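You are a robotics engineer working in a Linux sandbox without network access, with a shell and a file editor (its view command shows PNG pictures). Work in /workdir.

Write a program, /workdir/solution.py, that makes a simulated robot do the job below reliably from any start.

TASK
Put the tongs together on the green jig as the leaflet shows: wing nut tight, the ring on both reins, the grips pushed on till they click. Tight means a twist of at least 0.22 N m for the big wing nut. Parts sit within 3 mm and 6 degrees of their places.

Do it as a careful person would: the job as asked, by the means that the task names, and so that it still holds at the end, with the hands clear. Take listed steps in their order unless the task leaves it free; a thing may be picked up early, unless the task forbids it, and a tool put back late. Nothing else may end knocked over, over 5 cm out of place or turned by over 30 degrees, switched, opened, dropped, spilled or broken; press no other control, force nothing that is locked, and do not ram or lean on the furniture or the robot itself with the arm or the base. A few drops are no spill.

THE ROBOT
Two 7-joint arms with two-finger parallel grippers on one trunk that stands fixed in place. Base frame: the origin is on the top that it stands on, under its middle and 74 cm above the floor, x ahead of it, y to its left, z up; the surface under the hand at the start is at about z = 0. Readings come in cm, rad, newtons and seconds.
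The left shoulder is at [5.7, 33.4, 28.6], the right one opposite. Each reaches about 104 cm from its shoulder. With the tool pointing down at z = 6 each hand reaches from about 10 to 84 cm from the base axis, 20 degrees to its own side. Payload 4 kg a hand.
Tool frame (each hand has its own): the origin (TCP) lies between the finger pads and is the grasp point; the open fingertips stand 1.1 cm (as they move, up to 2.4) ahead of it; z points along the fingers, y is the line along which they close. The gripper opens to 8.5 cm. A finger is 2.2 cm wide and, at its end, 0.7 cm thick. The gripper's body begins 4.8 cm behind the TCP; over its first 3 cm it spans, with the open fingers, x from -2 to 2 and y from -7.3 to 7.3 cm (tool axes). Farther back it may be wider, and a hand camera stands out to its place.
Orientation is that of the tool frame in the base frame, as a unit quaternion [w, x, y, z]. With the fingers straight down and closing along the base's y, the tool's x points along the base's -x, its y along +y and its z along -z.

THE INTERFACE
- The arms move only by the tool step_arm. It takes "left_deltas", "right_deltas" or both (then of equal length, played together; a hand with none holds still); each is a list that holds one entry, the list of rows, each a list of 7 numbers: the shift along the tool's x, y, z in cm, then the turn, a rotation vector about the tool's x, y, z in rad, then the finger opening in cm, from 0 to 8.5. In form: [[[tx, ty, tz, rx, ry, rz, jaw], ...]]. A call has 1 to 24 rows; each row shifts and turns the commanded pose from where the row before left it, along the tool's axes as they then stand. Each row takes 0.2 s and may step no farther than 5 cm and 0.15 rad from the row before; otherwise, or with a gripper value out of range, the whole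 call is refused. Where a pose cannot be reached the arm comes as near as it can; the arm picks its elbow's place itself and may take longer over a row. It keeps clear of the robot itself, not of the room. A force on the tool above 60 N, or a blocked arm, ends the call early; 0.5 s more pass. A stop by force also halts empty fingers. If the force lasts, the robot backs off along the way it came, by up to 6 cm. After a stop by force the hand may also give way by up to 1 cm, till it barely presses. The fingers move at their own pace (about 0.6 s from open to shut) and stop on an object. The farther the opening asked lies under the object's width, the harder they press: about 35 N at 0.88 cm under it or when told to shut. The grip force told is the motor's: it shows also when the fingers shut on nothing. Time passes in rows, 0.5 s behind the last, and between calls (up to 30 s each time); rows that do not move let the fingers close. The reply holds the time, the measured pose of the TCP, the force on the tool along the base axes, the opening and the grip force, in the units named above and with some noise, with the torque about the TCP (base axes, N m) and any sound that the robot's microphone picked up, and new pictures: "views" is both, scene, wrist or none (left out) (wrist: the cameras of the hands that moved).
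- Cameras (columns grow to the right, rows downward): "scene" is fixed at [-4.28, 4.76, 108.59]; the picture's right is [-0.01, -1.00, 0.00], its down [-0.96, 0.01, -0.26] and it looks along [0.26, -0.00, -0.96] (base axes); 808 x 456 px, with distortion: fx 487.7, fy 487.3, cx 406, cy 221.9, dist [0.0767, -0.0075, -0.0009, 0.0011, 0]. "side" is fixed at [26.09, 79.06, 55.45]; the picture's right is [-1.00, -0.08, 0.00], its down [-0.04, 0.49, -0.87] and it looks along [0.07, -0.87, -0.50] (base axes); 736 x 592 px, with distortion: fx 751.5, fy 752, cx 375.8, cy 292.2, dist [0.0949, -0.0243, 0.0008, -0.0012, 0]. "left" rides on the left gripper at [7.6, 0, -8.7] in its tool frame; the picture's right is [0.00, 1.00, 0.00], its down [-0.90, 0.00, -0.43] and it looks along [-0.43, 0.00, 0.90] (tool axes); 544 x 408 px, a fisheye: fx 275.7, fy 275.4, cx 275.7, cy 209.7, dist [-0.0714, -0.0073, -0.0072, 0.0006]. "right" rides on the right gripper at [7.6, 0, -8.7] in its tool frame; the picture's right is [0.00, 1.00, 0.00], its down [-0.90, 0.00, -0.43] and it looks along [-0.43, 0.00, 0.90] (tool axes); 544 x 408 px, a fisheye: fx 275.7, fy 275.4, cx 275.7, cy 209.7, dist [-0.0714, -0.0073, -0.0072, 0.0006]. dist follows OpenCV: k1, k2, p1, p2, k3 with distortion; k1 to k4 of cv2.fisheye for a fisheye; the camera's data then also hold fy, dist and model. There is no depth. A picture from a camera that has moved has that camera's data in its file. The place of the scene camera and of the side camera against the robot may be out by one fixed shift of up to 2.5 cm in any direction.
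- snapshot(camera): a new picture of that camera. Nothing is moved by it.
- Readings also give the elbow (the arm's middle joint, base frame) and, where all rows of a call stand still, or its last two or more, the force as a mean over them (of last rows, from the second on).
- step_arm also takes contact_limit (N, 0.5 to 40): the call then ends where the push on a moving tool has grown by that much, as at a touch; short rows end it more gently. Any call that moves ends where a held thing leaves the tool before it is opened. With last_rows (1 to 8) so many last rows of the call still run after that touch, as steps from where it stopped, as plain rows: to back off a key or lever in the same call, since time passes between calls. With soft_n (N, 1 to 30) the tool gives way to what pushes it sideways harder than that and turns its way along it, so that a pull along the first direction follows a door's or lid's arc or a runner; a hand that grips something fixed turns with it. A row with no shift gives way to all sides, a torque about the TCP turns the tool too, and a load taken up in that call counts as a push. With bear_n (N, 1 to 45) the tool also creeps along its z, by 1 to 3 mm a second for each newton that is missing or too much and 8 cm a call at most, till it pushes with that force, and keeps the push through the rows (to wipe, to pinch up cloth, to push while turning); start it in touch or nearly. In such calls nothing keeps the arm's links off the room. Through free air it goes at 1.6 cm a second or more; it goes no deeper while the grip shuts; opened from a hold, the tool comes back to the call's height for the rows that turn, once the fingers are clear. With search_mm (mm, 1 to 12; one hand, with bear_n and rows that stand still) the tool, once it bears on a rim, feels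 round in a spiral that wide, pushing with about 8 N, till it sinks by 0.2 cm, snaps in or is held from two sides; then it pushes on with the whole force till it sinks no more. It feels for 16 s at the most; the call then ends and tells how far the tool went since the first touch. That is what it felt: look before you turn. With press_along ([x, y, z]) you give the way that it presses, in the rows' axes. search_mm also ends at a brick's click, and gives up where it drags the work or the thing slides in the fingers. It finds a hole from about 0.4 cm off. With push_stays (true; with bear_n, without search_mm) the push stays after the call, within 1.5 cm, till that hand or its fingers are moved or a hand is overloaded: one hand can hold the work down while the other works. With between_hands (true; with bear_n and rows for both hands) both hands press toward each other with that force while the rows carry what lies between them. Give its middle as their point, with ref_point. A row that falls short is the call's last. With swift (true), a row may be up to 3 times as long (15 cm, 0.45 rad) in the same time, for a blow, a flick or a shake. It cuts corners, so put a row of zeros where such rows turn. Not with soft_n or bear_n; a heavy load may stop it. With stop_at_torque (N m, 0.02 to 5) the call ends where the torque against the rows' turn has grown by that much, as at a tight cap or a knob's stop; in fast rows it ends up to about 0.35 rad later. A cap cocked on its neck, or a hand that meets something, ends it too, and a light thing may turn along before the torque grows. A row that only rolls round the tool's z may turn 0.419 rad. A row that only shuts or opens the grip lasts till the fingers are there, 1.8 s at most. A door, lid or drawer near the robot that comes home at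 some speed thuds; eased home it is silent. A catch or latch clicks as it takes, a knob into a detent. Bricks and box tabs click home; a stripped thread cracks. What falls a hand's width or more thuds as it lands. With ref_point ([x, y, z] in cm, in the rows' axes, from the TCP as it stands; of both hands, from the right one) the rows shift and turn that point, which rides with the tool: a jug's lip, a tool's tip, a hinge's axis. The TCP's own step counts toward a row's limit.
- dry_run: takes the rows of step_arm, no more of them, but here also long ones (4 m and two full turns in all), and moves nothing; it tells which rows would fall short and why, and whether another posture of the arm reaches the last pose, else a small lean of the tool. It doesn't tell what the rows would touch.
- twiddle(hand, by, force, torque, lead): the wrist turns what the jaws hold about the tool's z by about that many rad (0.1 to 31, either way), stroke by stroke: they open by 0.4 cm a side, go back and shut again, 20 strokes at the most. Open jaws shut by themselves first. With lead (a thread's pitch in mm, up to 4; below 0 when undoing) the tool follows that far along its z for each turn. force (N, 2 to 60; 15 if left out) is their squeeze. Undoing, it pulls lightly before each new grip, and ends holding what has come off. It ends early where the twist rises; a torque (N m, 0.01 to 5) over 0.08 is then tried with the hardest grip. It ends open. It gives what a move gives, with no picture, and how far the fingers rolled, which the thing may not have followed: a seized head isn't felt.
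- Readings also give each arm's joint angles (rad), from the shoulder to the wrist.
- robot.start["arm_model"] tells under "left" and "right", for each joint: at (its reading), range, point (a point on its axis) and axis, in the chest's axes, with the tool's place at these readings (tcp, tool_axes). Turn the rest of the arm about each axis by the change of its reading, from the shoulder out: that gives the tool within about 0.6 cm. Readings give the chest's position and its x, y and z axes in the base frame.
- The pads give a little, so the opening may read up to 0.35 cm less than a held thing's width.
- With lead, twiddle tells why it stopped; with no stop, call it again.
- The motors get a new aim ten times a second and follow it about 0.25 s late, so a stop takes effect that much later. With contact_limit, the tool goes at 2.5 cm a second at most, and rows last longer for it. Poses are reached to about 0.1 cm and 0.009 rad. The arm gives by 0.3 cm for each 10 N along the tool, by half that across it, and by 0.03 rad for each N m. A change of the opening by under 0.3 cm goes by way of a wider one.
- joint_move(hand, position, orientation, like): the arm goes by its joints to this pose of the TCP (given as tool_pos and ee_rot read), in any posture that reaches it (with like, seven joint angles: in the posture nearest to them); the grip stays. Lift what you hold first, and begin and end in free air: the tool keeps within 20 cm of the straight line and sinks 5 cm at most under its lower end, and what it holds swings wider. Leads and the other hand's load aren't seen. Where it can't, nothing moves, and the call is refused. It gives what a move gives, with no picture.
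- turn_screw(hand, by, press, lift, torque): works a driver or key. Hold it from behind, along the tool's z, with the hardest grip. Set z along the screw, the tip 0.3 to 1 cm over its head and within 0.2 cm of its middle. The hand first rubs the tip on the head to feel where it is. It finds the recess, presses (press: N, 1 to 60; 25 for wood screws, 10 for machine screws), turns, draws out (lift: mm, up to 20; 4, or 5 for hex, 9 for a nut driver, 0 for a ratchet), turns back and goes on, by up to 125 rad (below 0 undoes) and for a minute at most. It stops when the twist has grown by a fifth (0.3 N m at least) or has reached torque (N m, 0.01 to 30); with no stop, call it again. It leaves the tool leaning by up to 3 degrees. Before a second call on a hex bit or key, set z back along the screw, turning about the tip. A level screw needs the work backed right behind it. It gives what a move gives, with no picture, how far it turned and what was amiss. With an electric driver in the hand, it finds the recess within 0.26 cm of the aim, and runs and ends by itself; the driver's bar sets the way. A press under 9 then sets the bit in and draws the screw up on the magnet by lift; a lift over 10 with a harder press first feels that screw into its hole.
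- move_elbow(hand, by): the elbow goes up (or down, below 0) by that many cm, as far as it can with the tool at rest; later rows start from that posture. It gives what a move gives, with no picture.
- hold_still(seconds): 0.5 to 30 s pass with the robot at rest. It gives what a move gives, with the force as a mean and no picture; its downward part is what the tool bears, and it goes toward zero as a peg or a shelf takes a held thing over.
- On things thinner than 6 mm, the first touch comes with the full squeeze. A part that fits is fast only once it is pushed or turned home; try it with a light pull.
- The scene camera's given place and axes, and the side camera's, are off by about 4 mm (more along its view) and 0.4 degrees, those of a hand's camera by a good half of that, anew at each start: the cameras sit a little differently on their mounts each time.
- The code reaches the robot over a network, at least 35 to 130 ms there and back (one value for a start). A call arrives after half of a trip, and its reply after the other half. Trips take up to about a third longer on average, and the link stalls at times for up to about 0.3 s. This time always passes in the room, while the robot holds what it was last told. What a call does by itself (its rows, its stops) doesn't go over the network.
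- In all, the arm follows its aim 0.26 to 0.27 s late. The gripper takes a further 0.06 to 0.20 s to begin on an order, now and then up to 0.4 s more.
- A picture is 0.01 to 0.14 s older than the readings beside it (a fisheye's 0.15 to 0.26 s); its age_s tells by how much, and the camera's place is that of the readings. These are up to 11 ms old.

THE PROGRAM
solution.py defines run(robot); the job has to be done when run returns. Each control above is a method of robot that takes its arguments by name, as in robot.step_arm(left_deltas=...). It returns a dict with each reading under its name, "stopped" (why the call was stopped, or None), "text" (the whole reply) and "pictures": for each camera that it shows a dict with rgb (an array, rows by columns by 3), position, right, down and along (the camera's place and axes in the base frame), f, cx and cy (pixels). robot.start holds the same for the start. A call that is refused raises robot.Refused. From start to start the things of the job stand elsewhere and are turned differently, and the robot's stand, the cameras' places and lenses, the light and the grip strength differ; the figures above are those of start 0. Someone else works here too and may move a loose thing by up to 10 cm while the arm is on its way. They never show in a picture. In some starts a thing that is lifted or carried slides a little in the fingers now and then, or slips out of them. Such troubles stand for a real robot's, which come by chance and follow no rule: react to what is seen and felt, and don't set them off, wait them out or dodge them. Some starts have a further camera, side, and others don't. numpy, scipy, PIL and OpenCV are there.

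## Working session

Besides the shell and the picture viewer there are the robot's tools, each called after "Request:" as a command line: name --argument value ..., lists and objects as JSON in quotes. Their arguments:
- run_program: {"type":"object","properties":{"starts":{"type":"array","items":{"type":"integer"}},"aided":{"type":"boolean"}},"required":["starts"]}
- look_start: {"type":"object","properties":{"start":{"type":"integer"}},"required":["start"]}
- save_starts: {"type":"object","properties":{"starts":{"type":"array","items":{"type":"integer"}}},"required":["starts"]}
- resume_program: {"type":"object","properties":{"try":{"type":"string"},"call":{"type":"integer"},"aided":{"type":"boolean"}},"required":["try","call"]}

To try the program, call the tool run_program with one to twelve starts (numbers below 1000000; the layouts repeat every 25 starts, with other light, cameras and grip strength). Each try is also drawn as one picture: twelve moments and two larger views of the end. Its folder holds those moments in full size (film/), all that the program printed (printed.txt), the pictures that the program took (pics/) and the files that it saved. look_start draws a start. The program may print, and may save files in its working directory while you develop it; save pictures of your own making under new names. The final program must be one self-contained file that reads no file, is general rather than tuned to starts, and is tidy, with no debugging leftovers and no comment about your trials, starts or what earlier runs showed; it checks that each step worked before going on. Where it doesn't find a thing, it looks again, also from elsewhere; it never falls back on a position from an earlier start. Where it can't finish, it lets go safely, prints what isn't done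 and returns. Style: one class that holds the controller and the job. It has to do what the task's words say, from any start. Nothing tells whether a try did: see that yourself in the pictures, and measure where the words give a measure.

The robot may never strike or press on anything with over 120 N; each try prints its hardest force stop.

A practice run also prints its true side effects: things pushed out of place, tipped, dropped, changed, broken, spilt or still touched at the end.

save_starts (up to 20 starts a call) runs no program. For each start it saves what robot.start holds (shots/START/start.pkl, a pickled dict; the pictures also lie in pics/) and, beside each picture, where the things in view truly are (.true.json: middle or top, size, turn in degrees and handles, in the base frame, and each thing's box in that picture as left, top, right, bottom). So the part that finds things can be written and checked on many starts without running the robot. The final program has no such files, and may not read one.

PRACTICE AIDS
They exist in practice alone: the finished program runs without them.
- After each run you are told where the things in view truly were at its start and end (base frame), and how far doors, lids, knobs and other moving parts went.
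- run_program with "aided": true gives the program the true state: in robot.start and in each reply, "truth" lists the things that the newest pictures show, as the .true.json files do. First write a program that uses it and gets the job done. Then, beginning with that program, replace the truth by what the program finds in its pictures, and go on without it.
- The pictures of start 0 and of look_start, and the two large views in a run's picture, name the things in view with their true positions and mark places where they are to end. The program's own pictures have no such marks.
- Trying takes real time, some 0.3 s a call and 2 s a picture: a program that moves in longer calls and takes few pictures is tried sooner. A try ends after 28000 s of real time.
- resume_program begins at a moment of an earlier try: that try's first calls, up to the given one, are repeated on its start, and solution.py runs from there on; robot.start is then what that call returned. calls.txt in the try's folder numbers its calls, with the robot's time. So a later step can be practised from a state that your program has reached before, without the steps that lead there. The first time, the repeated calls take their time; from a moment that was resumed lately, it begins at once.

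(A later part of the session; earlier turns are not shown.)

Request:
run_program --starts '[211,212,213,214,215,216,217,219,220,221,222,223]' --aided false

```text
start 211: the program ran to its end; ended at 815 s after 304 calls; force stops 0; side effects: none; picture: runs/061_start211/film.png
truly, at the start (base frame, cm): pivot bolt middle [13.1, 13.9, 2.2], turned 87.0 degrees; grooved tong half middle [23.0, 9.5, 2.6], turned -127.0 degrees; brass washer middle [40.1, 31.2, 2.3], turned -51.0 degrees; grooved tong half middle [28.6, 10.4, 2.6], turned 115.0 degrees; steel washer middle [43.8, 26.6, 2.3], turned -51.0 degrees; rein ring middle [22.5, 36.9, 1.0], turned -89.0 degrees; big wing nut middle [21.5, -13.7, 1.1], turned 129.0 degrees; wooden grip middle [32.2, -32.8, 1.1], turned -118.0 degrees; wooden grip middle [40.2, -32.8, 1.1], turned -109.0 degrees; leaflet middle [62.0, -6.8, 13.3], turned -83.0 degrees; peg board middle [41.9, 28.9, 1.4], turned -51.0 degrees; tong rest middle [25.5, 11.5, 1.1], turned -80.0 degrees
truly, at the end (base frame, cm): pivot bolt middle [39.5, 14.0, 5.5], turned 86.0 degrees; grooved tong half middle [38.9, 5.8, 5.1], turned -45.0 degrees; brass washer middle [39.5, 14.0, 5.0], turned -45.0 degrees; grooved tong half middle [40.1, 5.9, 5.1], turned 134.0 degrees; steel washer middle [39.5, 14.0, 6.2], turned -59.0 degrees; rein ring middle [39.5, -3.1, 4.9], turned -90.0 degrees; big wing nut middle [39.5, 14.0, 7.4], turned -3.0 degrees; wooden grip middle [41.7, -10.1, 5.1], turned -175.0 degrees; wooden grip middle [37.1, -10.1, 5.1], turned -178.0 degrees; peg board middle [41.9, 28.9, 1.4], turned -51.0 degrees; tong rest middle [25.5, 11.5, 1.1], turned -80.0 degrees
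Trying again: the wing nut is no longer where it was.
The wing nut is tight at 0.53 N m.
The tongs are put together.

start 212: the program ran to its end; ended at 849 s after 328 calls; force stops 0; side effects: none; picture: runs/061_start212/film.png
truly, at the start (base frame, cm): pivot bolt middle [22.0, 24.3, 2.2], turned 159.0 degrees; grooved tong half middle [18.0, -8.2, 2.6], turned -116.0 degrees; brass washer middle [36.4, 36.0, 2.3], turned -92.0 degrees; grooved tong half middle [23.2, -6.2, 2.6], turned 127.0 degrees; steel washer middle [36.2, 30.0, 2.3], turned -92.0 degrees; rein ring middle [15.8, 20.7, 1.0], turned 29.0 degrees; big wing nut middle [22.5, -32.7, 1.1], turned 44.0 degrees; wooden grip middle [30.8, -43.8, 1.1], turned -91.0 degrees; wooden grip middle [45.1, -43.2, 1.1], turned -124.0 degrees; leaflet middle [59.2, 6.4, 13.3], turned -104.0 degrees; peg board middle [36.3, 33.0, 1.4], turned -92.0 degrees; tong rest middle [20.0, -5.7, 1.1], turned -69.0 degrees
truly, at the end (base frame, cm): pivot bolt middle [39.5, 4.0, 5.5], turned 176.0 degrees; grooved tong half middle [38.8, -4.2, 5.1], turned -44.0 degrees; brass washer middle [39.5, 4.0, 5.0], turned -92.0 degrees; grooved tong half middle [40.0, -4.2, 5.1], turned 136.0 degrees; steel washer middle [39.5, 4.0, 6.2], turned -90.0 degrees; rein ring middle [39.3, -13.1, 4.9], turned 90.0 degrees; big wing nut middle [39.5, 4.0, 7.4], turned 54.0 degrees; wooden grip middle [37.1, -20.1, 5.1], turned -60.0 degrees; wooden grip middle [41.7, -20.1, 5.1], turned -177.0 degrees; peg board middle [36.3, 33.0, 1.4], turned -91.0 degrees
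The wing nut is tight at 0.53 N m.
Trying again: the second grip has left the fingers.
The tongs are put together.

start 213: the program ran to its end; ended at 819 s after 314 calls; force stops 0; side effects: none; picture: runs/061_start213/film.png
truly, at the start (base frame, cm): pivot bolt middle [33.1, 38.3, 2.2], turned 157.0 degrees; grooved tong half middle [15.8, -7.6, 2.6], turned -142.0 degrees; brass washer middle [32.6, 17.2, 2.3], turned -94.0 degrees; grooved tong half middle [21.4, -8.1, 2.6], turned 100.0 degrees; steel washer middle [32.2, 11.2, 2.3], turned -94.0 degrees; rein ring middle [41.0, 7.9, 1.0], turned 12.0 degrees; big wing nut middle [29.3, -39.4, 1.1], turned -81.0 degrees; wooden grip middle [18.9, -35.2, 1.1], turned -127.0 degrees; wooden grip middle [45.2, -47.3, 1.1], turned -69.0 degrees; peg board middle [32.4, 14.2, 1.4], turned -94.0 degrees; leaflet middle [62.9, -11.1, 13.3], turned -79.0 degrees; tong rest middle [18.7, -6.2, 1.1], turned -95.0 degrees
truly, at the end (base frame, cm): pivot bolt middle [34.5, -1.0, 5.5], turned 176.0 degrees; grooved tong half middle [33.9, -9.2, 5.1], turned -45.0 degrees; brass washer middle [34.5, -1.0, 5.0], turned -90.0 degrees; grooved tong half middle [35.1, -9.1, 5.1], turned 134.0 degrees; steel washer middle [34.4, -1.0, 6.2], turned -97.0 degrees; rein ring middle [34.5, -18.1, 4.9], turned 90.0 degrees; big wing nut middle [34.5, -1.0, 7.4], turned 174.0 degrees; wooden grip middle [36.8, -25.0, 5.1], turned -168.0 degrees; wooden grip middle [32.1, -25.1, 5.1], turned -3.0 degrees; peg board middle [32.4, 14.2, 1.4], turned -94.0 degrees
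The wing nut is tight at 0.53 N m.
The tongs are put together.

start 214: the program ran to its end; ended at 877 s after 343 calls; force stops 0; side effects: none; picture: runs/061_start214/film.png
truly, at the start (base frame, cm): pivot bolt middle [47.5, 28.2, 2.2], turned 151.0 degrees; grooved tong half middle [19.4, -3.0, 2.6], turned -128.0 degrees; brass washer middle [44.1, 14.4, 2.3], turned -68.0 degrees; grooved tong half middle [24.9, -2.1, 2.6], turned 115.0 degrees; steel washer middle [46.4, 8.8, 2.3], turned -68.0 degrees; rein ring middle [40.5, -21.4, 1.0], turned -16.0 degrees; big wing nut middle [38.7, -30.1, 1.1], turned 112.0 degrees; wooden grip middle [23.5, -35.1, 1.1], turned -68.0 degrees; wooden grip middle [37.2, -49.5, 1.1], turned -108.0 degrees; peg board middle [45.3, 11.6, 1.4], turned -68.0 degrees; leaflet middle [63.2, -8.3, 13.3], turned -87.0 degrees; tong rest middle [21.9, -0.9, 1.1], turned -81.0 degrees
truly, at the end (base frame, cm): pivot bolt middle [39.5, -1.0, 5.5], turned 176.0 degrees; grooved tong half middle [38.9, -9.2, 5.1], turned -46.0 degrees; brass washer middle [39.5, -1.0, 5.0], turned -8.0 degrees; grooved tong half middle [40.1, -9.2, 5.1], turned 133.0 degrees; steel washer middle [39.5, -1.0, 6.2], turned -61.0 degrees; rein ring middle [39.5, -18.1, 4.9], turned -90.0 degrees; big wing nut middle [39.5, -1.0, 7.4], turned 92.0 degrees; wooden grip middle [41.9, -25.1, 5.1], turned -15.0 degrees; wooden grip middle [37.1, -25.1, 5.1], turned -21.0 degrees; peg board middle [45.3, 11.6, 1.4], turned -68.0 degrees
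Trying again: the wing nut is no longer where it was.
The wing nut is tight at 0.46 N m.
The tongs are put together.

start 215: the program ran to its end; ended at 869 s after 338 calls; force stops 0; side effects: none; picture: runs/061_start215/film.png
truly, at the start (base frame, cm): pivot bolt middle [32.3, -10.3, 2.2], turned -74.0 degrees; grooved tong half middle [18.3, -0.2, 2.6], turned -134.0 degrees; brass washer middle [42.7, 41.1, 2.3], turned -68.0 degrees; grooved tong half middle [23.9, 0.1, 2.6], turned 109.0 degrees; steel washer middle [44.9, 35.5, 2.3], turned -68.0 degrees; rein ring middle [17.9, 32.7, 1.0], turned -61.0 degrees; big wing nut middle [52.8, -42.0, 1.1], turned 28.0 degrees; wooden grip middle [23.4, -21.9, 1.1], turned -52.0 degrees; wooden grip middle [43.0, -32.3, 1.1], turned -99.0 degrees; leaflet middle [61.7, 5.4, 13.3], turned -81.0 degrees; peg board middle [43.8, 38.3, 1.4], turned -68.0 degrees; tong rest middle [21.0, 1.6, 1.1], turned -87.0 degrees
truly, at the end (base frame, cm): pivot bolt middle [34.5, 9.0, 5.5], turned -94.0 degrees; grooved tong half middle [33.9, 0.8, 5.1], turned -44.0 degrees; brass washer middle [34.5, 9.0, 5.0], turned -70.0 degrees; grooved tong half middle [35.1, 0.8, 5.1], turned 135.0 degrees; steel washer middle [34.5, 9.0, 6.2], turned -69.0 degrees; rein ring middle [34.4, -8.1, 4.9], turned -90.0 degrees; big wing nut middle [34.5, 9.0, 7.4], turned -19.0 degrees; wooden grip middle [32.1, -15.1, 5.1], turned -177.0 degrees; wooden grip middle [36.8, -15.1, 5.1], turned -177.0 degrees; peg board middle [43.8, 38.3, 1.4], turned -68.0 degrees
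The wing nut is tight at 0.51 N m.
Trying again: the left hand has no free way.
The tongs are put together.

start 216: the program ran to its end; ended at 769 s after 307 calls; force stops 0; side effects: none; picture: runs/061_start216/film.png
truly, at the start (base frame, cm): pivot bolt middle [28.3, 11.7, 2.2], turned 151.0 degrees; grooved tong half middle [22.3, -13.1, 2.6], turned -135.0 degrees; brass washer middle [49.1, 33.8, 2.3], turned -114.0 degrees; grooved tong half middle [27.9, -12.9, 2.6], turned 108.0 degrees; steel washer middle [46.7, 28.3, 2.3], turned -114.0 degrees; rein ring middle [52.5, 13.0, 1.0], turned 171.0 degrees; big wing nut middle [53.0, 5.6, 1.1], turned 64.0 degrees; wooden grip middle [22.6, -37.3, 1.1], turned -122.0 degrees; wooden grip middle [36.9, -38.6, 1.1], turned -101.0 degrees; peg board middle [47.9, 31.1, 1.4], turned -114.0 degrees; leaflet middle [67.7, -1.0, 13.3], turned -92.0 degrees; tong rest middle [25.0, -11.4, 1.1], turned -88.0 degrees
truly, at the end (base frame, cm): pivot bolt middle [39.5, 4.0, 5.5], turned 176.0 degrees; grooved tong half middle [38.9, -4.1, 5.1], turned -44.0 degrees; brass washer middle [39.6, 4.0, 5.0], turned -115.0 degrees; grooved tong half middle [40.1, -4.1, 5.1], turned 137.0 degrees; steel washer middle [39.5, 4.0, 6.2], turned -105.0 degrees; rein ring middle [39.5, -13.2, 4.9], turned -90.0 degrees; big wing nut middle [39.5, 4.0, 7.4], turned 115.0 degrees; wooden grip middle [41.9, -20.0, 5.1], turned -168.0 degrees; wooden grip middle [37.1, -20.0, 5.1], turned -177.0 degrees; peg board middle [47.9, 31.1, 1.4], turned -114.0 degrees; tong rest middle [25.0, -11.4, 1.1], turned -88.0 degrees
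The wing nut is tight at 0.55 N m.
The tongs are put together.

start 217: the program ran to its end; ended at 853 s after 307 calls; force stops 0; side effects: none; picture: runs/061_start217/film.png
truly, at the start (base frame, cm): pivot bolt middle [41.6, 41.4, 2.2], turned -152.0 degrees; grooved tong half middle [12.9, -7.5, 2.6], turned -139.0 degrees; brass washer middle [41.9, 26.1, 2.3], turned -75.0 degrees; grooved tong half middle [18.5, -7.7, 2.6], turned 104.0 degrees; steel washer middle [43.5, 20.3, 2.3], turned -75.0 degrees; rein ring middle [15.9, 16.5, 1.0], turned -20.0 degrees; big wing nut middle [44.8, -17.0, 1.1], turned 79.0 degrees; wooden grip middle [31.1, -44.0, 1.1], turned -90.0 degrees; wooden grip middle [22.9, -34.6, 1.1], turned -94.0 degrees; peg board middle [42.7, 23.2, 1.4], turned -75.0 degrees; leaflet middle [61.5, -0.6, 13.3], turned -84.0 degrees; tong rest middle [15.7, -5.9, 1.1], turned -92.0 degrees
truly, at the end (base frame, cm): pivot bolt middle [34.5, 4.0, 5.5], turned 176.0 degrees; grooved tong half middle [33.9, -4.2, 5.1], turned -45.0 degrees; brass washer middle [34.5, 3.9, 5.0], turned -90.0 degrees; grooved tong half middle [35.0, -4.2, 5.1], turned 133.0 degrees; steel washer middle [34.5, 3.9, 6.2], turned -79.0 degrees; rein ring middle [34.5, -13.1, 4.9], turned -90.0 degrees; big wing nut middle [34.5, 4.0, 7.4], turned -4.0 degrees; wooden grip middle [32.1, -20.1, 5.1], turned -174.0 degrees; wooden grip middle [36.7, -20.1, 5.1], turned -23.0 degrees; peg board middle [42.7, 23.2, 1.4], turned -75.0 degrees
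The wing nut is tight at 0.51 N m.
Trying again: the first grip is no longer where it was.
The tongs are put together.

start 219: the program ran to its end; ended at 932 s after 339 calls; force stops 0; side effects: none; picture: runs/061_start219/film.png
truly, at the start (base frame, cm): pivot bolt middle [41.4, 40.0, 2.2], turned 50.0 degrees; grooved tong half middle [22.9, 0.7, 2.6], turned -157.0 degrees; brass washer middle [25.8, 28.5, 2.3], turned -93.0 degrees; grooved tong half middle [28.2, 2.4, 2.6], turned 27.0 degrees; steel washer middle [25.5, 22.5, 2.3], turned -93.0 degrees; rein ring middle [48.4, 14.6, 1.0], turned -113.0 degrees; big wing nut middle [31.8, -23.1, 1.1], turned 130.0 degrees; wooden grip middle [24.7, -28.1, 1.1], turned -92.0 degrees; wooden grip middle [29.4, -39.0, 1.1], turned -125.0 degrees; leaflet middle [67.6, 3.8, 13.3], turned -83.0 degrees; peg board middle [25.6, 25.5, 1.4], turned -93.0 degrees; tong rest middle [25.1, 3.1, 1.1], turned -73.0 degrees
truly, at the end (base frame, cm): pivot bolt middle [39.5, 4.0, 5.5], turned 86.0 degrees; grooved tong half middle [38.9, -4.2, 5.1], turned -46.0 degrees; brass washer middle [39.5, 3.9, 5.0], turned -156.0 degrees; grooved tong half middle [40.1, -4.2, 5.1], turned 132.0 degrees; steel washer middle [39.5, 3.9, 6.2], turned -90.0 degrees; rein ring middle [39.4, -13.1, 4.9], turned 90.0 degrees; big wing nut middle [39.5, 4.0, 7.4], turned -5.0 degrees; wooden grip middle [41.8, -20.1, 5.1], turned -176.0 degrees; wooden grip middle [37.1, -20.1, 5.1], turned -11.0 degrees; peg board middle [25.6, 25.5, 1.4], turned -93.0 degrees
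Trying again: the wing nut has left the fingers.
The wing nut is tight at 0.51 N m.
Trying again: the ring has left the fingers.
The tongs are put together.

start 220: the program ran to its end; ended at 794 s after 303 calls; force stops 0; side effects: none; picture: runs/061_start220/film.png
truly, at the start (base frame, cm): pivot bolt middle [18.5, 16.1, 2.2], turned 115.0 degrees; grooved tong half middle [21.2, -6.6, 2.6], turned -146.0 degrees; brass washer middle [31.5, 32.8, 2.3], turned -61.0 degrees; grooved tong half middle [26.7, -7.5, 2.6], turned 96.0 degrees; steel washer middle [34.4, 27.6, 2.3], turned -61.0 degrees; rein ring middle [45.4, 15.2, 1.0], turned -46.0 degrees; big wing nut middle [33.9, -30.9, 1.1], turned -91.0 degrees; wooden grip middle [22.5, -33.8, 1.1], turned -90.0 degrees; wooden grip middle [38.8, -44.8, 1.1], turned -56.0 degrees; peg board middle [33.0, 30.2, 1.4], turned -61.0 degrees; tong rest middle [24.2, -5.4, 1.1], turned -99.0 degrees; leaflet middle [64.8, -6.5, 13.3], turned -83.0 degrees
truly, at the end (base frame, cm): pivot bolt middle [39.5, 4.0, 5.5], turned 86.0 degrees; grooved tong half middle [38.9, -4.1, 5.1], turned -45.0 degrees; brass washer middle [39.5, 4.0, 5.0], turned -58.0 degrees; grooved tong half middle [40.1, -4.2, 5.1], turned 135.0 degrees; steel washer middle [39.5, 4.0, 6.2], turned -60.0 degrees; rein ring middle [39.4, -13.2, 4.9], turned -90.0 degrees; big wing nut middle [39.5, 4.0, 7.4], turned 152.0 degrees; wooden grip middle [37.0, -20.0, 5.1], turned -10.0 degrees; wooden grip middle [41.7, -20.1, 5.1], turned -178.0 degrees; peg board middle [33.0, 30.2, 1.4], turned -61.0 degrees
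The wing nut is tight at 0.51 N m.
The tongs are put together.

start 221: the program ran to its end; ended at 857 s after 327 calls; force stops 0; side effects: none; picture: runs/061_start221/film.png
truly, at the start (base frame, cm): pivot bolt middle [28.4, 20.1, 2.2], turned -172.0 degrees; grooved tong half middle [14.1, -9.2, 2.6], turned -139.0 degrees; brass washer middle [35.7, 19.0, 2.3], turned -79.0 degrees; grooved tong half middle [19.6, -9.4, 2.6], turned 103.0 degrees; steel washer middle [36.8, 13.1, 2.3], turned -79.0 degrees; rein ring middle [37.8, 32.7, 1.0], turned -165.0 degrees; big wing nut middle [33.6, -25.2, 1.1], turned 39.0 degrees; wooden grip middle [25.2, -48.2, 1.1], turned -112.0 degrees; wooden grip middle [40.7, -44.3, 1.1], turned -109.0 degrees; leaflet middle [60.6, -10.5, 13.3], turned -100.0 degrees; peg board middle [36.3, 16.1, 1.4], turned -79.0 degrees; tong rest middle [16.9, -7.7, 1.1], turned -92.0 degrees
truly, at the end (base frame, cm): pivot bolt middle [34.5, -1.0, 5.5], turned 176.0 degrees; grooved tong half middle [33.9, -9.1, 5.1], turned -44.0 degrees; brass washer middle [34.6, -1.0, 5.0], turned -81.0 degrees; grooved tong half middle [35.1, -9.1, 5.1], turned 137.0 degrees; steel washer middle [34.5, -1.0, 6.2], turned -81.0 degrees; rein ring middle [34.5, -18.2, 4.9], turned 91.0 degrees; big wing nut middle [34.5, -1.0, 7.4], turned 56.0 degrees; wooden grip middle [32.1, -25.0, 5.1], turned -175.0 degrees; wooden grip middle [36.8, -25.0, 5.1], turned -171.0 degrees; peg board middle [36.3, 16.1, 1.4], turned -79.0 degrees
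Trying again: the wing nut has left the fingers.
The wing nut is tight at 0.52 N m.
The tongs are put together.

start 222: the program ran to its end; ended at 774 s after 297 calls; force stops 0; side effects: none; picture: runs/061_start222/film.png
truly, at the start (base frame, cm): pivot bolt middle [27.0, 17.6, 2.2], turned 59.0 degrees; grooved tong half middle [18.1, -3.3, 2.6], turned -124.0 degrees; brass washer middle [21.8, 24.1, 2.3], turned -91.0 degrees; grooved tong half middle [23.5, -2.1, 2.6], turned 118.0 degrees; steel washer middle [21.7, 18.1, 2.3], turned -91.0 degrees; rein ring middle [51.5, 32.7, 1.0], turned -8.0 degrees; big wing nut middle [40.8, -30.7, 1.1], turned -174.0 degrees; wooden grip middle [22.2, -34.3, 1.1], turned -108.0 degrees; wooden grip middle [31.7, -39.1, 1.1], turned -70.0 degrees; leaflet middle [55.0, 2.3, 13.3], turned -71.0 degrees; peg board middle [21.7, 21.1, 1.4], turned -91.0 degrees; tong rest middle [20.4, -1.1, 1.1], turned -78.0 degrees
truly, at the end (base frame, cm): pivot bolt middle [34.5, 9.0, 5.5], turned 86.0 degrees; grooved tong half middle [33.9, 0.8, 5.1], turned -46.0 degrees; brass washer middle [34.5, 9.0, 5.0], turned -92.0 degrees; grooved tong half middle [35.0, 0.8, 5.1], turned 134.0 degrees; steel washer middle [34.5, 9.0, 6.2], turned -90.0 degrees; rein ring middle [34.5, -8.2, 4.9], turned -90.0 degrees; big wing nut middle [34.5, 9.0, 7.4], turned 146.0 degrees; wooden grip middle [32.1, -15.1, 5.1], turned -133.0 degrees; wooden grip middle [36.7, -15.1, 5.1], turned -3.0 degrees; peg board middle [21.7, 21.1, 1.4], turned -91.0 degrees
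The wing nut is tight at 0.49 N m.
The tongs are put together.

start 223: the program ran to its end; ended at 783 s after 294 calls; force stops 0; side effects: none; picture: runs/061_start223/film.png
truly, at the start (base frame, cm): pivot bolt middle [25.1, 36.9, 2.2], turned -46.0 degrees; grooved tong half middle [16.0, 7.2, 2.6], turned -111.0 degrees; brass washer middle [34.0, 29.2, 2.3], turned -85.0 degrees; grooved tong half middle [21.1, 9.6, 2.6], turned 131.0 degrees; steel washer middle [34.5, 23.2, 2.3], turned -85.0 degrees; rein ring middle [39.6, 39.3, 1.0], turned 142.0 degrees; big wing nut middle [42.3, -19.8, 1.1], turned -69.0 degrees; wooden grip middle [23.2, -30.6, 1.1], turned -102.0 degrees; wooden grip middle [31.9, -33.9, 1.1], turned -81.0 degrees; leaflet middle [61.8, -0.2, 13.3], turned -106.0 degrees; peg board middle [34.3, 26.2, 1.4], turned -85.0 degrees; tong rest middle [17.8, 9.9, 1.1], turned -65.0 degrees
truly, at the end (base frame, cm): pivot bolt middle [34.5, 9.0, 5.5], turned -94.0 degrees; grooved tong half middle [33.9, 0.9, 5.1], turned -43.0 degrees; brass washer middle [34.5, 9.1, 5.0], turned -90.0 degrees; grooved tong half middle [35.1, 0.9, 5.1], turned 137.0 degrees; steel washer middle [34.5, 9.1, 6.2], turned -90.0 degrees; rein ring middle [34.5, -8.1, 4.9], turned 90.0 degrees; big wing nut middle [34.5, 9.0, 7.4], turned -90.0 degrees; wooden grip middle [32.1, -15.0, 5.1], turned -36.0 degrees; wooden grip middle [36.7, -15.1, 5.1], turned -159.0 degrees; peg board middle [34.3, 26.2, 1.4], turned -85.0 degrees
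The wing nut is tight at 0.47 N m.
The tongs are put together.
```

View /workdir/runs/061_start219/film.png

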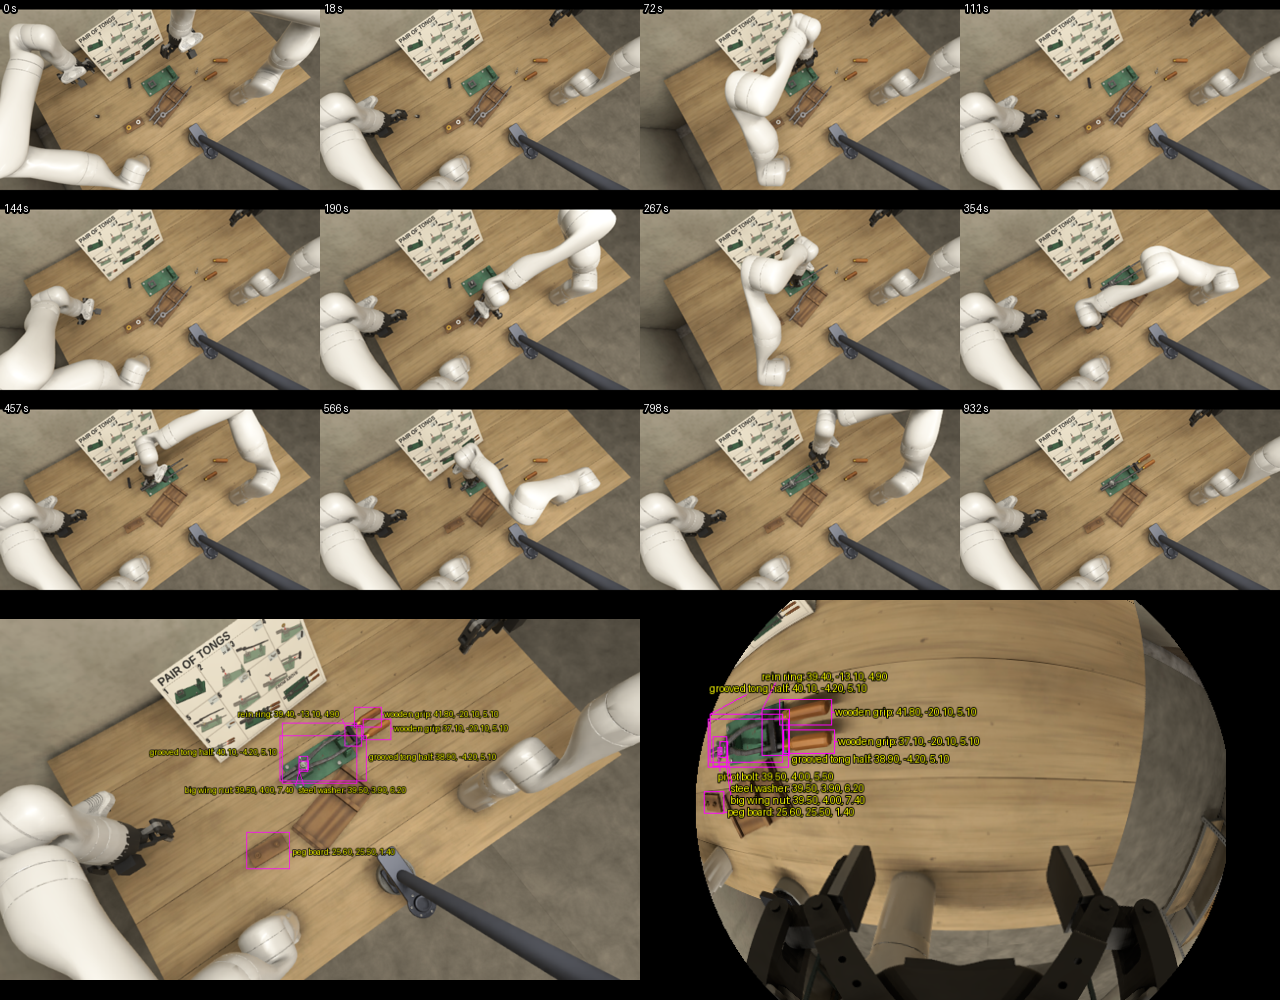

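View /workdir/runs/061_start212/film.png

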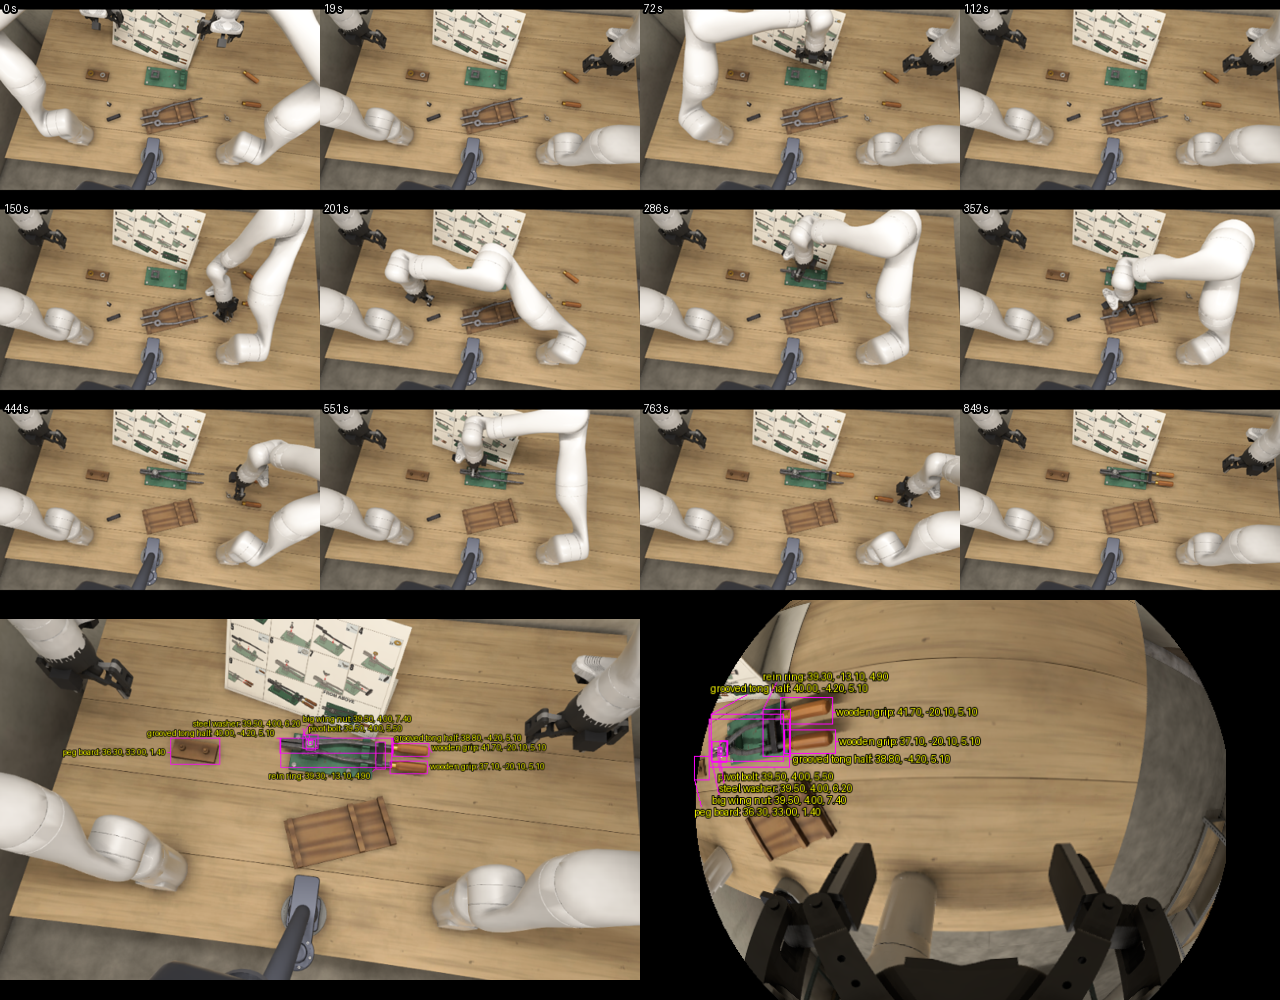

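```bash
cd /workdir; for d in runs/060_* runs/061_*; do echo "$d: clicks=$(grep -ci click $d/calls.txt) thuds=$(grep -ci thud $d/calls.txt) :: $(tr '\n' '|' < $d/printed.txt)"; done; ls runs/061_start219; head -5 runs/061_start219/calls.txt
```

```text
runs/060_start200: clicks=0 thuds=0 :: The wing nut is tight at 0.49 N m.|The tongs are put together.|
runs/060_start201: clicks=0 thuds=0 :: The wing nut is tight at 0.52 N m.|The tongs are put together.|
runs/060_start202: clicks=0 thuds=0 :: The wing nut is tight at 0.51 N m.|The tongs are put together.|
runs/060_start203: clicks=0 thuds=0 :: The wing nut is tight at 0.53 N m.|The tongs are put together.|
runs/060_start204: clicks=0 thuds=0 :: The wing nut is tight at 0.46 N m.|Trying again: the first grip is no longer where it was.|The tongs are put together.|
runs/060_start205: clicks=0 thuds=0 :: The wing nut is tight at 0.53 N m.|Trying again: the first grip is no longer where it was.|The tongs are put together.|
runs/060_start206: clicks=0 thuds=0 :: The wing nut is tight at 0.55 N m.|The tongs are put together.|
runs/060_start207: clicks=0 thuds=0 :: The wing nut is tight at 0.56 N m.|The tongs are put together.|
runs/060_start208: clicks=0 thuds=0 :: The wing nut is tight at 0.48 N m.|The tongs are put together.|
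runs/060_start209: clicks=0 thuds=0 :: The wing nut is tight at 0.55 N m.|The tongs are put together.|
runs/060_start210: clicks=0 thuds=0 :: The wing nut is tight at 0.48 N m.|The tongs are put together.|
runs/060_start218: clicks=0 thuds=0 :: The wing nut is tight at 0.57 N m.|Trying again: the first grip is no longer where it was.|Trying again: the first grip has left the fingers.|The tongs are put together.|
runs/061_start211: clicks=0 thuds=0 :: Trying again: the wing nut is no longer where it was.|The wing nut is tight at 0.53 N m.|The tongs are put together.|
runs/061_start212: clicks=0 thuds=0 :: The wing nut is tight at 0.53 N m.|Trying again: the second grip has left the fingers.|The tongs are put together.|
runs/061_start213: clicks=0 thuds=0 :: The wing nut is tight at 0.53 N m.|The tongs are put together.|
runs/061_start214: clicks=0 thuds=0 :: Trying again: the wing nut is no longer where it was.|The wing nut is tight at 0.46 N m.|The tongs are put together.|
runs/061_start215: clicks=0 thuds=0 :: The wing nut is tight at 0.51 N m.|Trying again: the left hand has no free way.|The tongs are put together.|
runs/061_start216: clicks=0 thuds=0 :: The wing nut is tight at 0.55 N m.|The tongs are put together.|
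runs/061_start217: clicks=0 thuds=0 :: The wing nut is tight at 0.51 N m.|Trying again: the first grip is no longer where it was.|The tongs are put together.|
runs/061_start219: clicks=0 thuds=0 :: Trying again: the wing nut has left the fingers.|The wing nut is tight at 0.51 N m.|Trying again: the ring has left the fingers.|The tongs are put together.|
runs/061_start220: clicks=0 thuds=0 :: The wing nut is tight at 0.51 N m.|The tongs are put together.|
runs/061_start221: clicks=0 thuds=0 :: Trying again: the wing nut has left the fingers.|The wing nut is tight at 0.52 N m.|The tongs are put together.|
runs/061_start222: clicks=0 thuds=0 :: The wing nut is tight at 0.49 N m.|The tongs are put together.|
runs/061_start223: clicks=0 thuds=0 :: The wing nut is tight at 0.47 N m.|The tongs are put together.|
calls.txt
film
film.png
pics
printed.txt
solution.py
1 0.1 s snapshot
2 1.3 s step_arm
3 2.4 s step_arm
4 10.2 s joint_move
5 17.9 s joint_move
```

```bash
cd /workdir; grep -n -i "click" solution.py; echo ---; grep -n -i -E "truth|open\(|imwrite|\.save|pickle|debug|TODO|start [0-9]|layout|trial" solution.py; echo ---; grep -n -E "^class |^def |^import |^from " solution.py; python3 -m pyflakes solution.py 2>&1 | head; sed -n 1,330p solution.py
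```

```text
1275:            if is_in() and ("grip" not in name or self.has_clicked(arm, back)):
1282:    def has_clicked(self, arm, back):
1283:        """Whether the held grip was heard to click, or else withstands a light pull."""
---
---
6:from collections import namedtuple
7:from functools import lru_cache
8:from itertools import chain, islice, product
9:from operator import attrgetter
10:from types import SimpleNamespace as Record
12:import cv2
13:import numpy as np
14:from numpy.linalg import inv, norm
15:from scipy.ndimage import distance_transform_edt
16:from scipy.optimize import least_squares
17:from scipy.spatial import ConvexHull
18:from scipy.spatial.transform import Rotation
40:def pose(position=(0, 0, 0), turn=(0, 0, 0)):
48:def level(position, yaw=0.0):
52:def raised(frame, height):
56:def moved(frame, points):
60:def turn_of(frame):
64:def apart(first, second):
69:def box(x0, x1, y0, y1, z0, z1):
73:def lathe(profile, at=(0, 0), sides=20):
80:def rod(*sections, sides=8):
85:def extruded(section, half, axis):
89:def shape(pieces, spacing=0.3, yaws=(0, 2 * PI), cell=0.25):
116:def fingertip(opening):
122:def hand_shape(opening):
136:def tong_half(side):
146:def washer(radius, colour):
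191:def gap_between(first, first_pose, second, second_pose, enough):
205:def clearance(thing, frame, others):
210:def lowest(thing, frame):
214:def on_table(thing, frame):
218:def laid_down(thing, frame, topples):
227:def way_up(out, height, step):
234:def hidden(points, eye, things):
256:def plan_view(thing, frame, count=110):
284:def project(view, points, camera=None):
303:def in_picture(view, pixels):
308:def lookup(image, pixels):
312:def colour_shares(rgb, table):
326:def trace(view, thing, frame, others, reach):
377:def holds(point, angles, width, depth, cost=0.0, slope=0, **style):
385:def rough_holds(thing, frame):
402:def part(seat, entry, ways, rests=0.0, holder=None, topples=(), yaws=1, force=4.0, feel=False, short=0.5, drop=0.0):
414:def rein_holds(side):
424:def washer_holds(width):
483:class TongsJob:
1453:def run(robot):
python3.13: No module named pyflakes
"""Put the tongs together on the green jig.

Lengths are in cm, angles in rad, forces in N. Poses are 4 x 4 matrices. The jig's frame has its origin
on the table under the bolt's pocket and its x axis along the reins.
"""
from collections import namedtuple
from functools import lru_cache
from itertools import chain, islice, product
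from operator import attrgetter
from types import SimpleNamespace as Record

import cv2
import numpy as np
from numpy.linalg import inv, norm
from scipy.ndimage import distance_transform_edt
from scipy.optimize import least_squares
from scipy.spatial import ConvexHull
from scipy.spatial.transform import Rotation

PI = np.pi
DEGREE = PI / 180
UP = np.array([0.0, 0.0, 1.0])
FLIP = np.diag([-1.0, 1.0, -1.0, 1.0])

# Mean and spread of log(red / green), log(green / blue) and log(brightness), relative to the table.
COLOURS = {
    "table": ((0.0, 0.0, -0.1), (0.035, 0.06, 0.3)),
    "green": ((-0.58, -0.1, -0.45), (0.12, 0.08, 0.42)),
    "brown": ((0.13, 0.05, -0.5), (0.045, 0.08, 0.3)),
    "orange": ((0.29, 0.26, -0.35), (0.08, 0.13, 0.35)),
    "brass": ((0.08, 0.58, -0.3), (0.07, 0.24, 0.45)),
    "steel": ((-0.13, -0.27, -0.1), (0.05, 0.09, 0.4)),
    "black": ((-0.11, -0.26, -0.95), (0.07, 0.11, 0.33)),
    "paper": ((-0.14, -0.23, 0.4), (0.03, 0.05, 0.22)),
}


# ---------------------------------------------------------------------------------------------- geometry

def pose(position=(0, 0, 0), turn=(0, 0, 0)):
    """A pose from a position and a rotation vector."""
    matrix = np.eye(4)
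    matrix[:3, :3] = cv2.Rodrigues(np.array(turn, float))[0]
    matrix[:3, 3] = position
    return matrix


def level(position, yaw=0.0):
    return pose(position, yaw * UP)


def raised(frame, height):
    return pose(height * UP) @ frame


def moved(frame, points):
    return points @ frame[:3, :3].T + frame[:3, 3]


def turn_of(frame):
    return Rotation.from_matrix(frame[:3, :3]).as_rotvec()


def apart(first, second):
    """The distance and the angle between two poses."""
    return norm(first[:3, 3] - second[:3, 3]), norm(turn_of(inv(first) @ second))


def box(x0, x1, y0, y1, z0, z1):
    return np.array(list(product((x0, x1), (y0, y1), (z0, z1))), float)


def lathe(profile, at=(0, 0), sides=20):
    """Corners of an upright turned body; the profile lists heights and radii (across the flats)."""
    angles = (np.arange(sides) + 0.5) * 2 * PI / sides
    unit = np.c_[np.cos(angles), np.sin(angles)] / np.cos(PI / sides)
    return np.array([[*(at + radius * way), height] for height, radius in profile for way in unit])


def rod(*sections, sides=8):
    """Corners of a bar that runs along x through sections (x, y, z, radius)."""
    return np.vstack([lathe([(x, radius)], (y, z), sides)[:, [2, 0, 1]] for x, y, z, radius in sections])


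def extruded(section, half, axis):
    return np.vstack([np.insert(np.array(section, float), axis, side, axis=1) for side in (-half, half)])


def shape(pieces, spacing=0.3, yaws=(0, 2 * PI), cell=0.25):
    """A thing made of convex pieces (corners, colour), with points along its edges.

    A piece of colour "any" is traced by its edges alone; one without a colour only takes up room.
    The thing is looked for on a grid of this cell size, within this range of yaws.
    """
    solids, edges, colours = [], [], []
    for corners, colour in pieces:
        hull = ConvexHull(corners)
        low, high = corners.min(0), corners.max(0)
        planes = np.vstack([hull.equations, np.c_[np.eye(3), -high], np.c_[-np.eye(3), low]])
        solids.append(Record(planes=np.unique(planes.round(5), axis=0), colour=colour,
                             centre=(low + high) / 2, radius=norm(high - low) / 2))
        for face, corner in product(range(len(hull.simplices)), range(3)):
            other = hull.neighbors[face, corner]
            normals = hull.equations[[face, other], :3]
            if other > face and normals[0] @ normals[1] < 0.9995:
                a, b = corners[np.delete(hull.simplices[face], corner)]
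                count = int(norm(b - a) / spacing) + 1
                edges += [[a + (b - a) * (k + 0.5) / count, (b - a) / count, *normals] for k in range(count)]
                colours += [colour or ""] * count
    edges = np.array(edges)
    return Record(solids=solids, points=edges[:, 0], steps=edges[:, 1], normals=edges[:, 2:],
                  colours=np.array(colours), radius=norm(edges[:, 0], axis=1).max(),
                  low=edges[:, 0].min(0), high=edges[:, 0].max(0), yaws=yaws, cell=cell)


def fingertip(opening):
    """How far the fingertips stand ahead of the TCP."""
    return 1.1 + 0.92 * (np.sqrt(5.715 ** 2 - (opening / 2 - 0.49) ** 2) - 4.3)


@lru_cache(None)
def hand_shape(opening):
    gap, end = opening / 2, fingertip(opening)
    pad = [(gap, end), (gap + 0.7, end), (gap + 1.0, end - 0.8), (gap + 1.0, end - 3.8), (gap, end - 3.8)]
    swing = 0.6 - np.arcsin((gap - 0.49) / 5.715)
    y, z = 3.06 + 3.17 * np.cos(swing), -8.35 + 3.17 * np.sin(swing)
    links = [(gap + 0.1, end - 4.1), (gap + 0.8, end - 3.7), (gap + 2.8, end - 4.4), (gap + 3.1, end - 5.2),
             (y + 0.7, z + 0.3), (y + 0.5, z - 0.6), (3.0, -9.2), (0.6, -8.0)]
    pieces = [extruded(section, half, 0) * (1, side, 1)
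              for section, half in ((pad, 1.1), (links, 1.95)) for side in (-1, 1)]
    pieces += [box(-2, 2, -3.6, 3.6, -9, -4.9), lathe([(-6.2, 2.0), (-8.0, 3.8), (-11.0, 4.5), (-31.0, 4.6)], sides=8),
               box(4, 9.8, -1.7, 1.7, -12.5, -7.4), box(-7, -3, -2, 2, -14, -8.5), box(3, 8.4, -4.7, 4.7, -16, -12.5)]
    return shape([(corners, None) for corners in pieces], spacing=0.5)


def tong_half(side):
    rein = [(1.3, -0.55, -0.55, 0.45), (2.7, -1.1, -0.38, 0.56), (4.9, -1.73, 0, 0.55), (8.3, -2.32, 0, 0.5),
            (19.75, -2.32, 0, 0.44)]
    pieces = [(lathe([(-0.97, 1.65), (-0.13, 1.65)]), "steel"), (lathe([(-0.97, 0.55), (-0.13, 0.55)]), "any"),
              (box(-7.45, -2.2, 0.21, 1.0, -0.97, 0.97), "steel"), (box(-2.4, -1, 0.21, 1.0, -0.97, -0.13), None),
              (rod((19.7, -2.32, 0, 0.33), (23.3, -2.32, 0, 0.31), (23.8, -2.32, 0, 0.15)), "steel")]
    pieces += [(rod(a, b), "steel") for a, b in zip(rein, rein[1:])]
    return shape([(corners * (1, side, side), colour) for corners, colour in pieces], cell=0.35)


def washer(radius, colour):
    return shape([(lathe([(0, radius), (0.23, radius)]), colour), (lathe([(0, 0.54), (0.23, 0.54)]), "any")],
                 yaws=(0, 0))


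SHANK = lathe([(0.68, 0.49), (4.15, 0.49), (4.3, 0.38)], sides=16)
WING = extruded([(0.7, 0.25), (1.1, 0.2), (1.75, 0.75), (2.3, 1.5), (2.25, 1.9), (1.9, 2.15), (1.55, 2.0),
                 (0.7, 0.85)], 0.17, 1)
RING = extruded([(y * a, z * b) for y, z in ((3.25, 0.45), (3.1, 0.8), (2.75, 0.95))
                 for a, b in product((-1, 1), repeat=2)], 0.7, 0)
GRIP = shape([(rod((-3.05, 0, 0, 0.88), (-2.4, 0, 0, 1.1), (3.75, 0, 0, 1.1), (4.25, 0, 0, 0.8)), "orange"),
              (rod((-4.25, 0, 0, 0.9), (-3.05, 0, 0, 0.9), sides=16), "brass")])
SHAPES = {
    "leaflet": shape([(extruded([(-9.65, 0), (-9.4, 0), (5.5, 26.35), (5.25, 26.5)], 21, 0), "paper"),
                      (extruded([(-9.0, 0), (9.65, 0), (5.3, 25.4)], 21, 0), None)],
                     spacing=1.0, yaws=(-PI / 4, PI / 4), cell=0.6),
    "jig": shape([(box(-4.95, 15.97, -4.95, 4.95, 0, 0.65), "green"), (box(-2, 2, -2, 2, 0.65, 3.36), "green"),
                  (box(-2, 2, -2, 2, 3.36, 3.85), "steel"), (box(-0.97, 0.97, -0.97, 0.97, 3.8, 3.86), "any"),
                  (box(12.55, 14.5, -3.66, 3.66, 0.65, 4.48), "green")]
                 + [(box(12.55, 14.5, y - 0.4, y + 0.4, 4.4, 5.6), None) for y in (-3.2, -1.4, 1.4, 3.2)]
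                 + [(lathe([(0.65, 0.58), (1.15, 0.58)], at, 6), "any") for at in product((-3.7, 10), (-3.82, 3.82))],
                 spacing=0.4, cell=0.5),
    "rest": shape([(box(-12.5, 12.5, -6, 6, 0, 0.6), None)]
                  + [(box(x - 0.8, x + 0.8, -6, 6, 0.6, top), None)
                     for x, top in ((-11.4, 1.6), (4.1, 2.1), (11.4, 2.1))], spacing=0.5),
    "peg board": shape([(box(-5.45, 5.45, -2.45, 2.45, 0, 1.15), "brown")]
                       + [(lathe([(1.15, 0.7), (2.2, 0.7)], (x, 0), 8), None) for x in (-3, 3)], yaws=(0, PI)),
    "bolt": shape([(box(-0.85, 0.85, -0.85, 0.85, 0, 0.68), "black"), (SHANK, "steel")], spacing=0.2, yaws=(0, PI / 2)),
    "shank": shape([(SHANK.clip((-1, -1, 0.9)), "steel")], spacing=0.2),
    "lower half": tong_half(1),
    "upper half": tong_half(-1),
    "brass washer": washer(1.3, "brass"),
    "steel washer": washer(1.17, "steel"),
    "wing nut": shape([(lathe([(0, 0.9), (1.0, 0.86)]), "steel"), (lathe([(0.9, 0.5), (1.01, 0.5)]), "any"),
                       (WING, "steel"), (WING * (-1, 1, 1), "steel")], spacing=0.2, yaws=(0, PI)),
    "ring": shape([(RING, "black"), (box(-0.7, 0.7, -2.92, 2.92, -0.62, 0.62), "any")], yaws=(0, PI)),
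    "first grip": GRIP,
    "second grip": GRIP,
}
TRUNK = shape([(corners, None) for corners in (
    lathe([(0, 4.7), (6.3, 4.7), (9, 3)], sides=12), box(-10, 7.2, -2.4, 2.4, 8.7, 10.4),
    np.vstack([box(-1, 3, -2, 2, 9, 10), box(-22, -18, -2, 2, 69, 70)]))], spacing=0.8)
WALL = shape([(box(-120, 120, 0, 20, 0, 120), None)], spacing=50)


def gap_between(first, first_pose, second, second_pose, enough):
    """The distance between two things, up to `enough`; below zero where they overlap."""
    gap = enough
    for a, b, relative in ((first, second, inv(second_pose) @ first_pose),
                           (second, first, inv(first_pose) @ second_pose)):
        points = moved(relative, a.points)
        points = points[((points > b.low - gap) & (points < b.high + gap)).all(1)]
        for solid in b.solids if len(points) else ():
            near = points[((points - solid.centre) ** 2).sum(1) < (solid.radius + gap) ** 2]
            if len(near):
                gap = min(gap, (near @ solid.planes[:, :3].T + solid.planes[:, 3]).max(1).min())
    return gap


def clearance(thing, frame, others):
    """The least distance from a thing to others (shape, pose, margin), less their margins."""
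    return min(gap_between(thing, frame, other, place, margin + 3) - margin for other, place, margin in others)


def lowest(thing, frame):
    return (thing.points @ frame[2, :3]).min() + frame[2, 3]


def on_table(thing, frame):
    return raised(frame, -lowest(thing, frame))


def laid_down(thing, frame, topples):
    """The nearest pose in which a thing rests on the table, upright or toppled to either side in one of these ways."""
    tops = [UP] + [lying[2, :3] * (side, side, 1) for lying in topples for side in (1, -1)]
    top = max((frame[:3, :3] @ top for top in tops), key=lambda top: top[2])
    axis, middle = np.cross(top, UP) + 1e-9 * frame[:3, 0], pose(moved(frame, (thing.low + thing.high) / 2))
    turn = pose(turn=axis / norm(axis) * np.arccos(np.clip(top[2], -1, 1)))
    return on_table(thing, middle @ turn @ inv(middle) @ frame)


def way_up(out, height, step):
    """Shifts, a step apart, on the way that goes sideways by the shift `out` and then up."""
    count = int(norm(out[:3, 3]) / step + 0.9)
    return ([pose(out[:3, 3] * (k + 1) / count) for k in range(count)]
            + [raised(out, rise) for rise in np.arange(step, height + 0.01, step)])


def hidden(points, eye, things):
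    """Which points are hidden from the eye by things (shape, pose, margin)."""
    result = np.zeros(len(points), bool)
    for thing, frame, margin in things:
        local, lens = moved(inv(frame), points), moved(inv(frame), eye)
        ways = lens - local
        lengths = (ways ** 2).sum(1)
        for solid in thing.solids:
            normals, offsets = solid.planes[:, :3], solid.planes[:, 3] - margin
            if (normals @ lens + offsets).max() < 0:
                continue
            offset = local - solid.centre
            along = np.clip(-(offset * ways).sum(1) / lengths, 0, 1)
            near = ((offset + along[:, None] * ways) ** 2).sum(1) < (solid.radius + 2 * abs(margin)) ** 2
            near = np.flatnonzero(near & ~result)
            slope = ways[near] @ normals.T + 1e-9
            cross = -(local[near] @ normals.T + offsets) / slope
            result[near] = (np.where(slope < 0, cross, 0).max(1, initial=0)
                            < np.where(slope > 0, cross, 1).min(1, initial=1))
    return result


def plan_view(thing, frame, count=110):
    """Points (position, colour, weight) that a thing covers from above, and points just beside it."""
    cell, size = thing.cell / 2, int(thing.radius / thing.cell) * 2 + 14
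    grid = np.stack(np.meshgrid(*[np.arange(-size, size + 1) * cell] * 2), -1)
    top, bottom = np.full(grid.shape[:2], -99.0), np.full(grid.shape[:2], 99.0)
    colours = np.full(grid.shape[:2], "", "U8")
    for solid in (solid for solid in thing.solids if solid.colour):
        normals = solid.planes[:, :3] @ frame[:3, :3].T + 1e-7 * UP
        heights = -(grid @ normals[:, :2].T + solid.planes[:, 3]) / normals[:, 2]
        high, low = heights[..., normals[:, 2] > 0].min(-1), heights[..., normals[:, 2] < 0].max(-1)
        over = (low < high) & (high > top - 1e-3)
        top[over], colours[over] = high[over], solid.colour
        bottom = np.where(low < high, np.minimum(bottom, low), bottom)
    away, nearest = distance_transform_edt(top == -99, return_indices=True)
    samples, random = [], np.random.default_rng(0)
    areas = {colour: np.sum(colours == colour) for colour in COLOURS if colour in colours}
    for colour, area in areas.items():
        share = np.sqrt(area) / np.sqrt(list(areas.values())).sum()
        beside = (away >= 4) & (away <= 7) & (colours[tuple(nearest)] == colour)
        for region, heights, sign in ((colours == colour, top, 1), (beside, ((top + bottom) / 2)[tuple(nearest)], -1)):
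            region &= heights < 10
            spots = random.permutation(np.c_[grid[region], heights[region]])[:int(count * share) + 1]
            samples += [(spot, colour, sign * share / len(spots)) for spot in spots]
    return samples


# ---------------------------------------------------------------------------------------------- pictures

def project(view, points, camera=None):
    """Pixel positions of points; those out of the lens's field land far outside the picture."""
    local = moved(inv(view.camera if camera is None else camera), points)
    x, y, z = local[..., 0], local[..., 1], local[..., 2]
    off_axis = np.hypot(x, y) + 1e-9
    angle = np.arctan2(off_axis, z)
    if view.fisheye:
        scale = angle * np.polyval([*view.lens[::-1], 1], angle ** 2) / off_axis
        x, y = x * scale, y * scale
    else:
        k1, k2, p1, p2, k3 = view.lens
        x, y = x / np.maximum(z, 0.1), y / np.maximum(z, 0.1)
        square = x * x + y * y
        scale = np.polyval([k3, k2, k1, 1], square)
        x, y = (x * scale + 2 * p1 * x * y + p2 * (square + 2 * x * x),
                y * scale + p1 * (square + 2 * y * y) + 2 * p2 * x * y)
    return np.where(angle[..., None] < 1.1, np.stack([x, y], -1) * view.focal + view.centre, -999.0)


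def in_picture(view, pixels):
    inside = ((pixels > 4) & (pixels < np.array(view.rgb.shape[1::-1]) - 5)).all(-1)
    return inside & (norm(pixels - view.centre, axis=-1) < (255 if view.fisheye else np.inf))


def lookup(image, pixels):
    return cv2.remap(image, pixels.astype(np.float32), None, cv2.INTER_LINEAR)


def colour_shares(rgb, table):
    """For each colour, how likely each pixel is to show it, given the colour of the table."""
    logs = np.log(cv2.GaussianBlur(rgb, (0, 0), 0.6) + 4) - np.log(table + 4)
    tones = np.dstack([logs[..., 0] - logs[..., 1], logs[..., 1] - logs[..., 2], logs.mean(2)])
    odds = {colour: ((1 + (((tones - mean) / spread) ** 2).sum(2) / 8) ** -5.5 / np.prod(spread)).astype(np.float32)
            for colour, (mean, spread) in COLOURS.items()}
    odds["table"] *= 3
    total = sum(odds.values())
    shares = {colour: value / total for colour, value in odds.items()}
    shares["steel"], shares["paper"] = (shares["steel"] + shares["paper"] + 0.5 * shares["black"],
                                        shares["paper"] + 0.5 * shares["steel"])
    return shares


def trace(view, thing, frame, others, reach):
    """Match the visible edges of a thing with edges in the picture, up to `reach` pixels away."""
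    eye = view.camera[:3, 3]
    facing = np.einsum("ijk,ik->ij", thing.normals, moved(inv(frame), eye) - thing.points) > 0
    sharp = (thing.normals[:, 0] * thing.normals[:, 1]).sum(1) < 0.5
```

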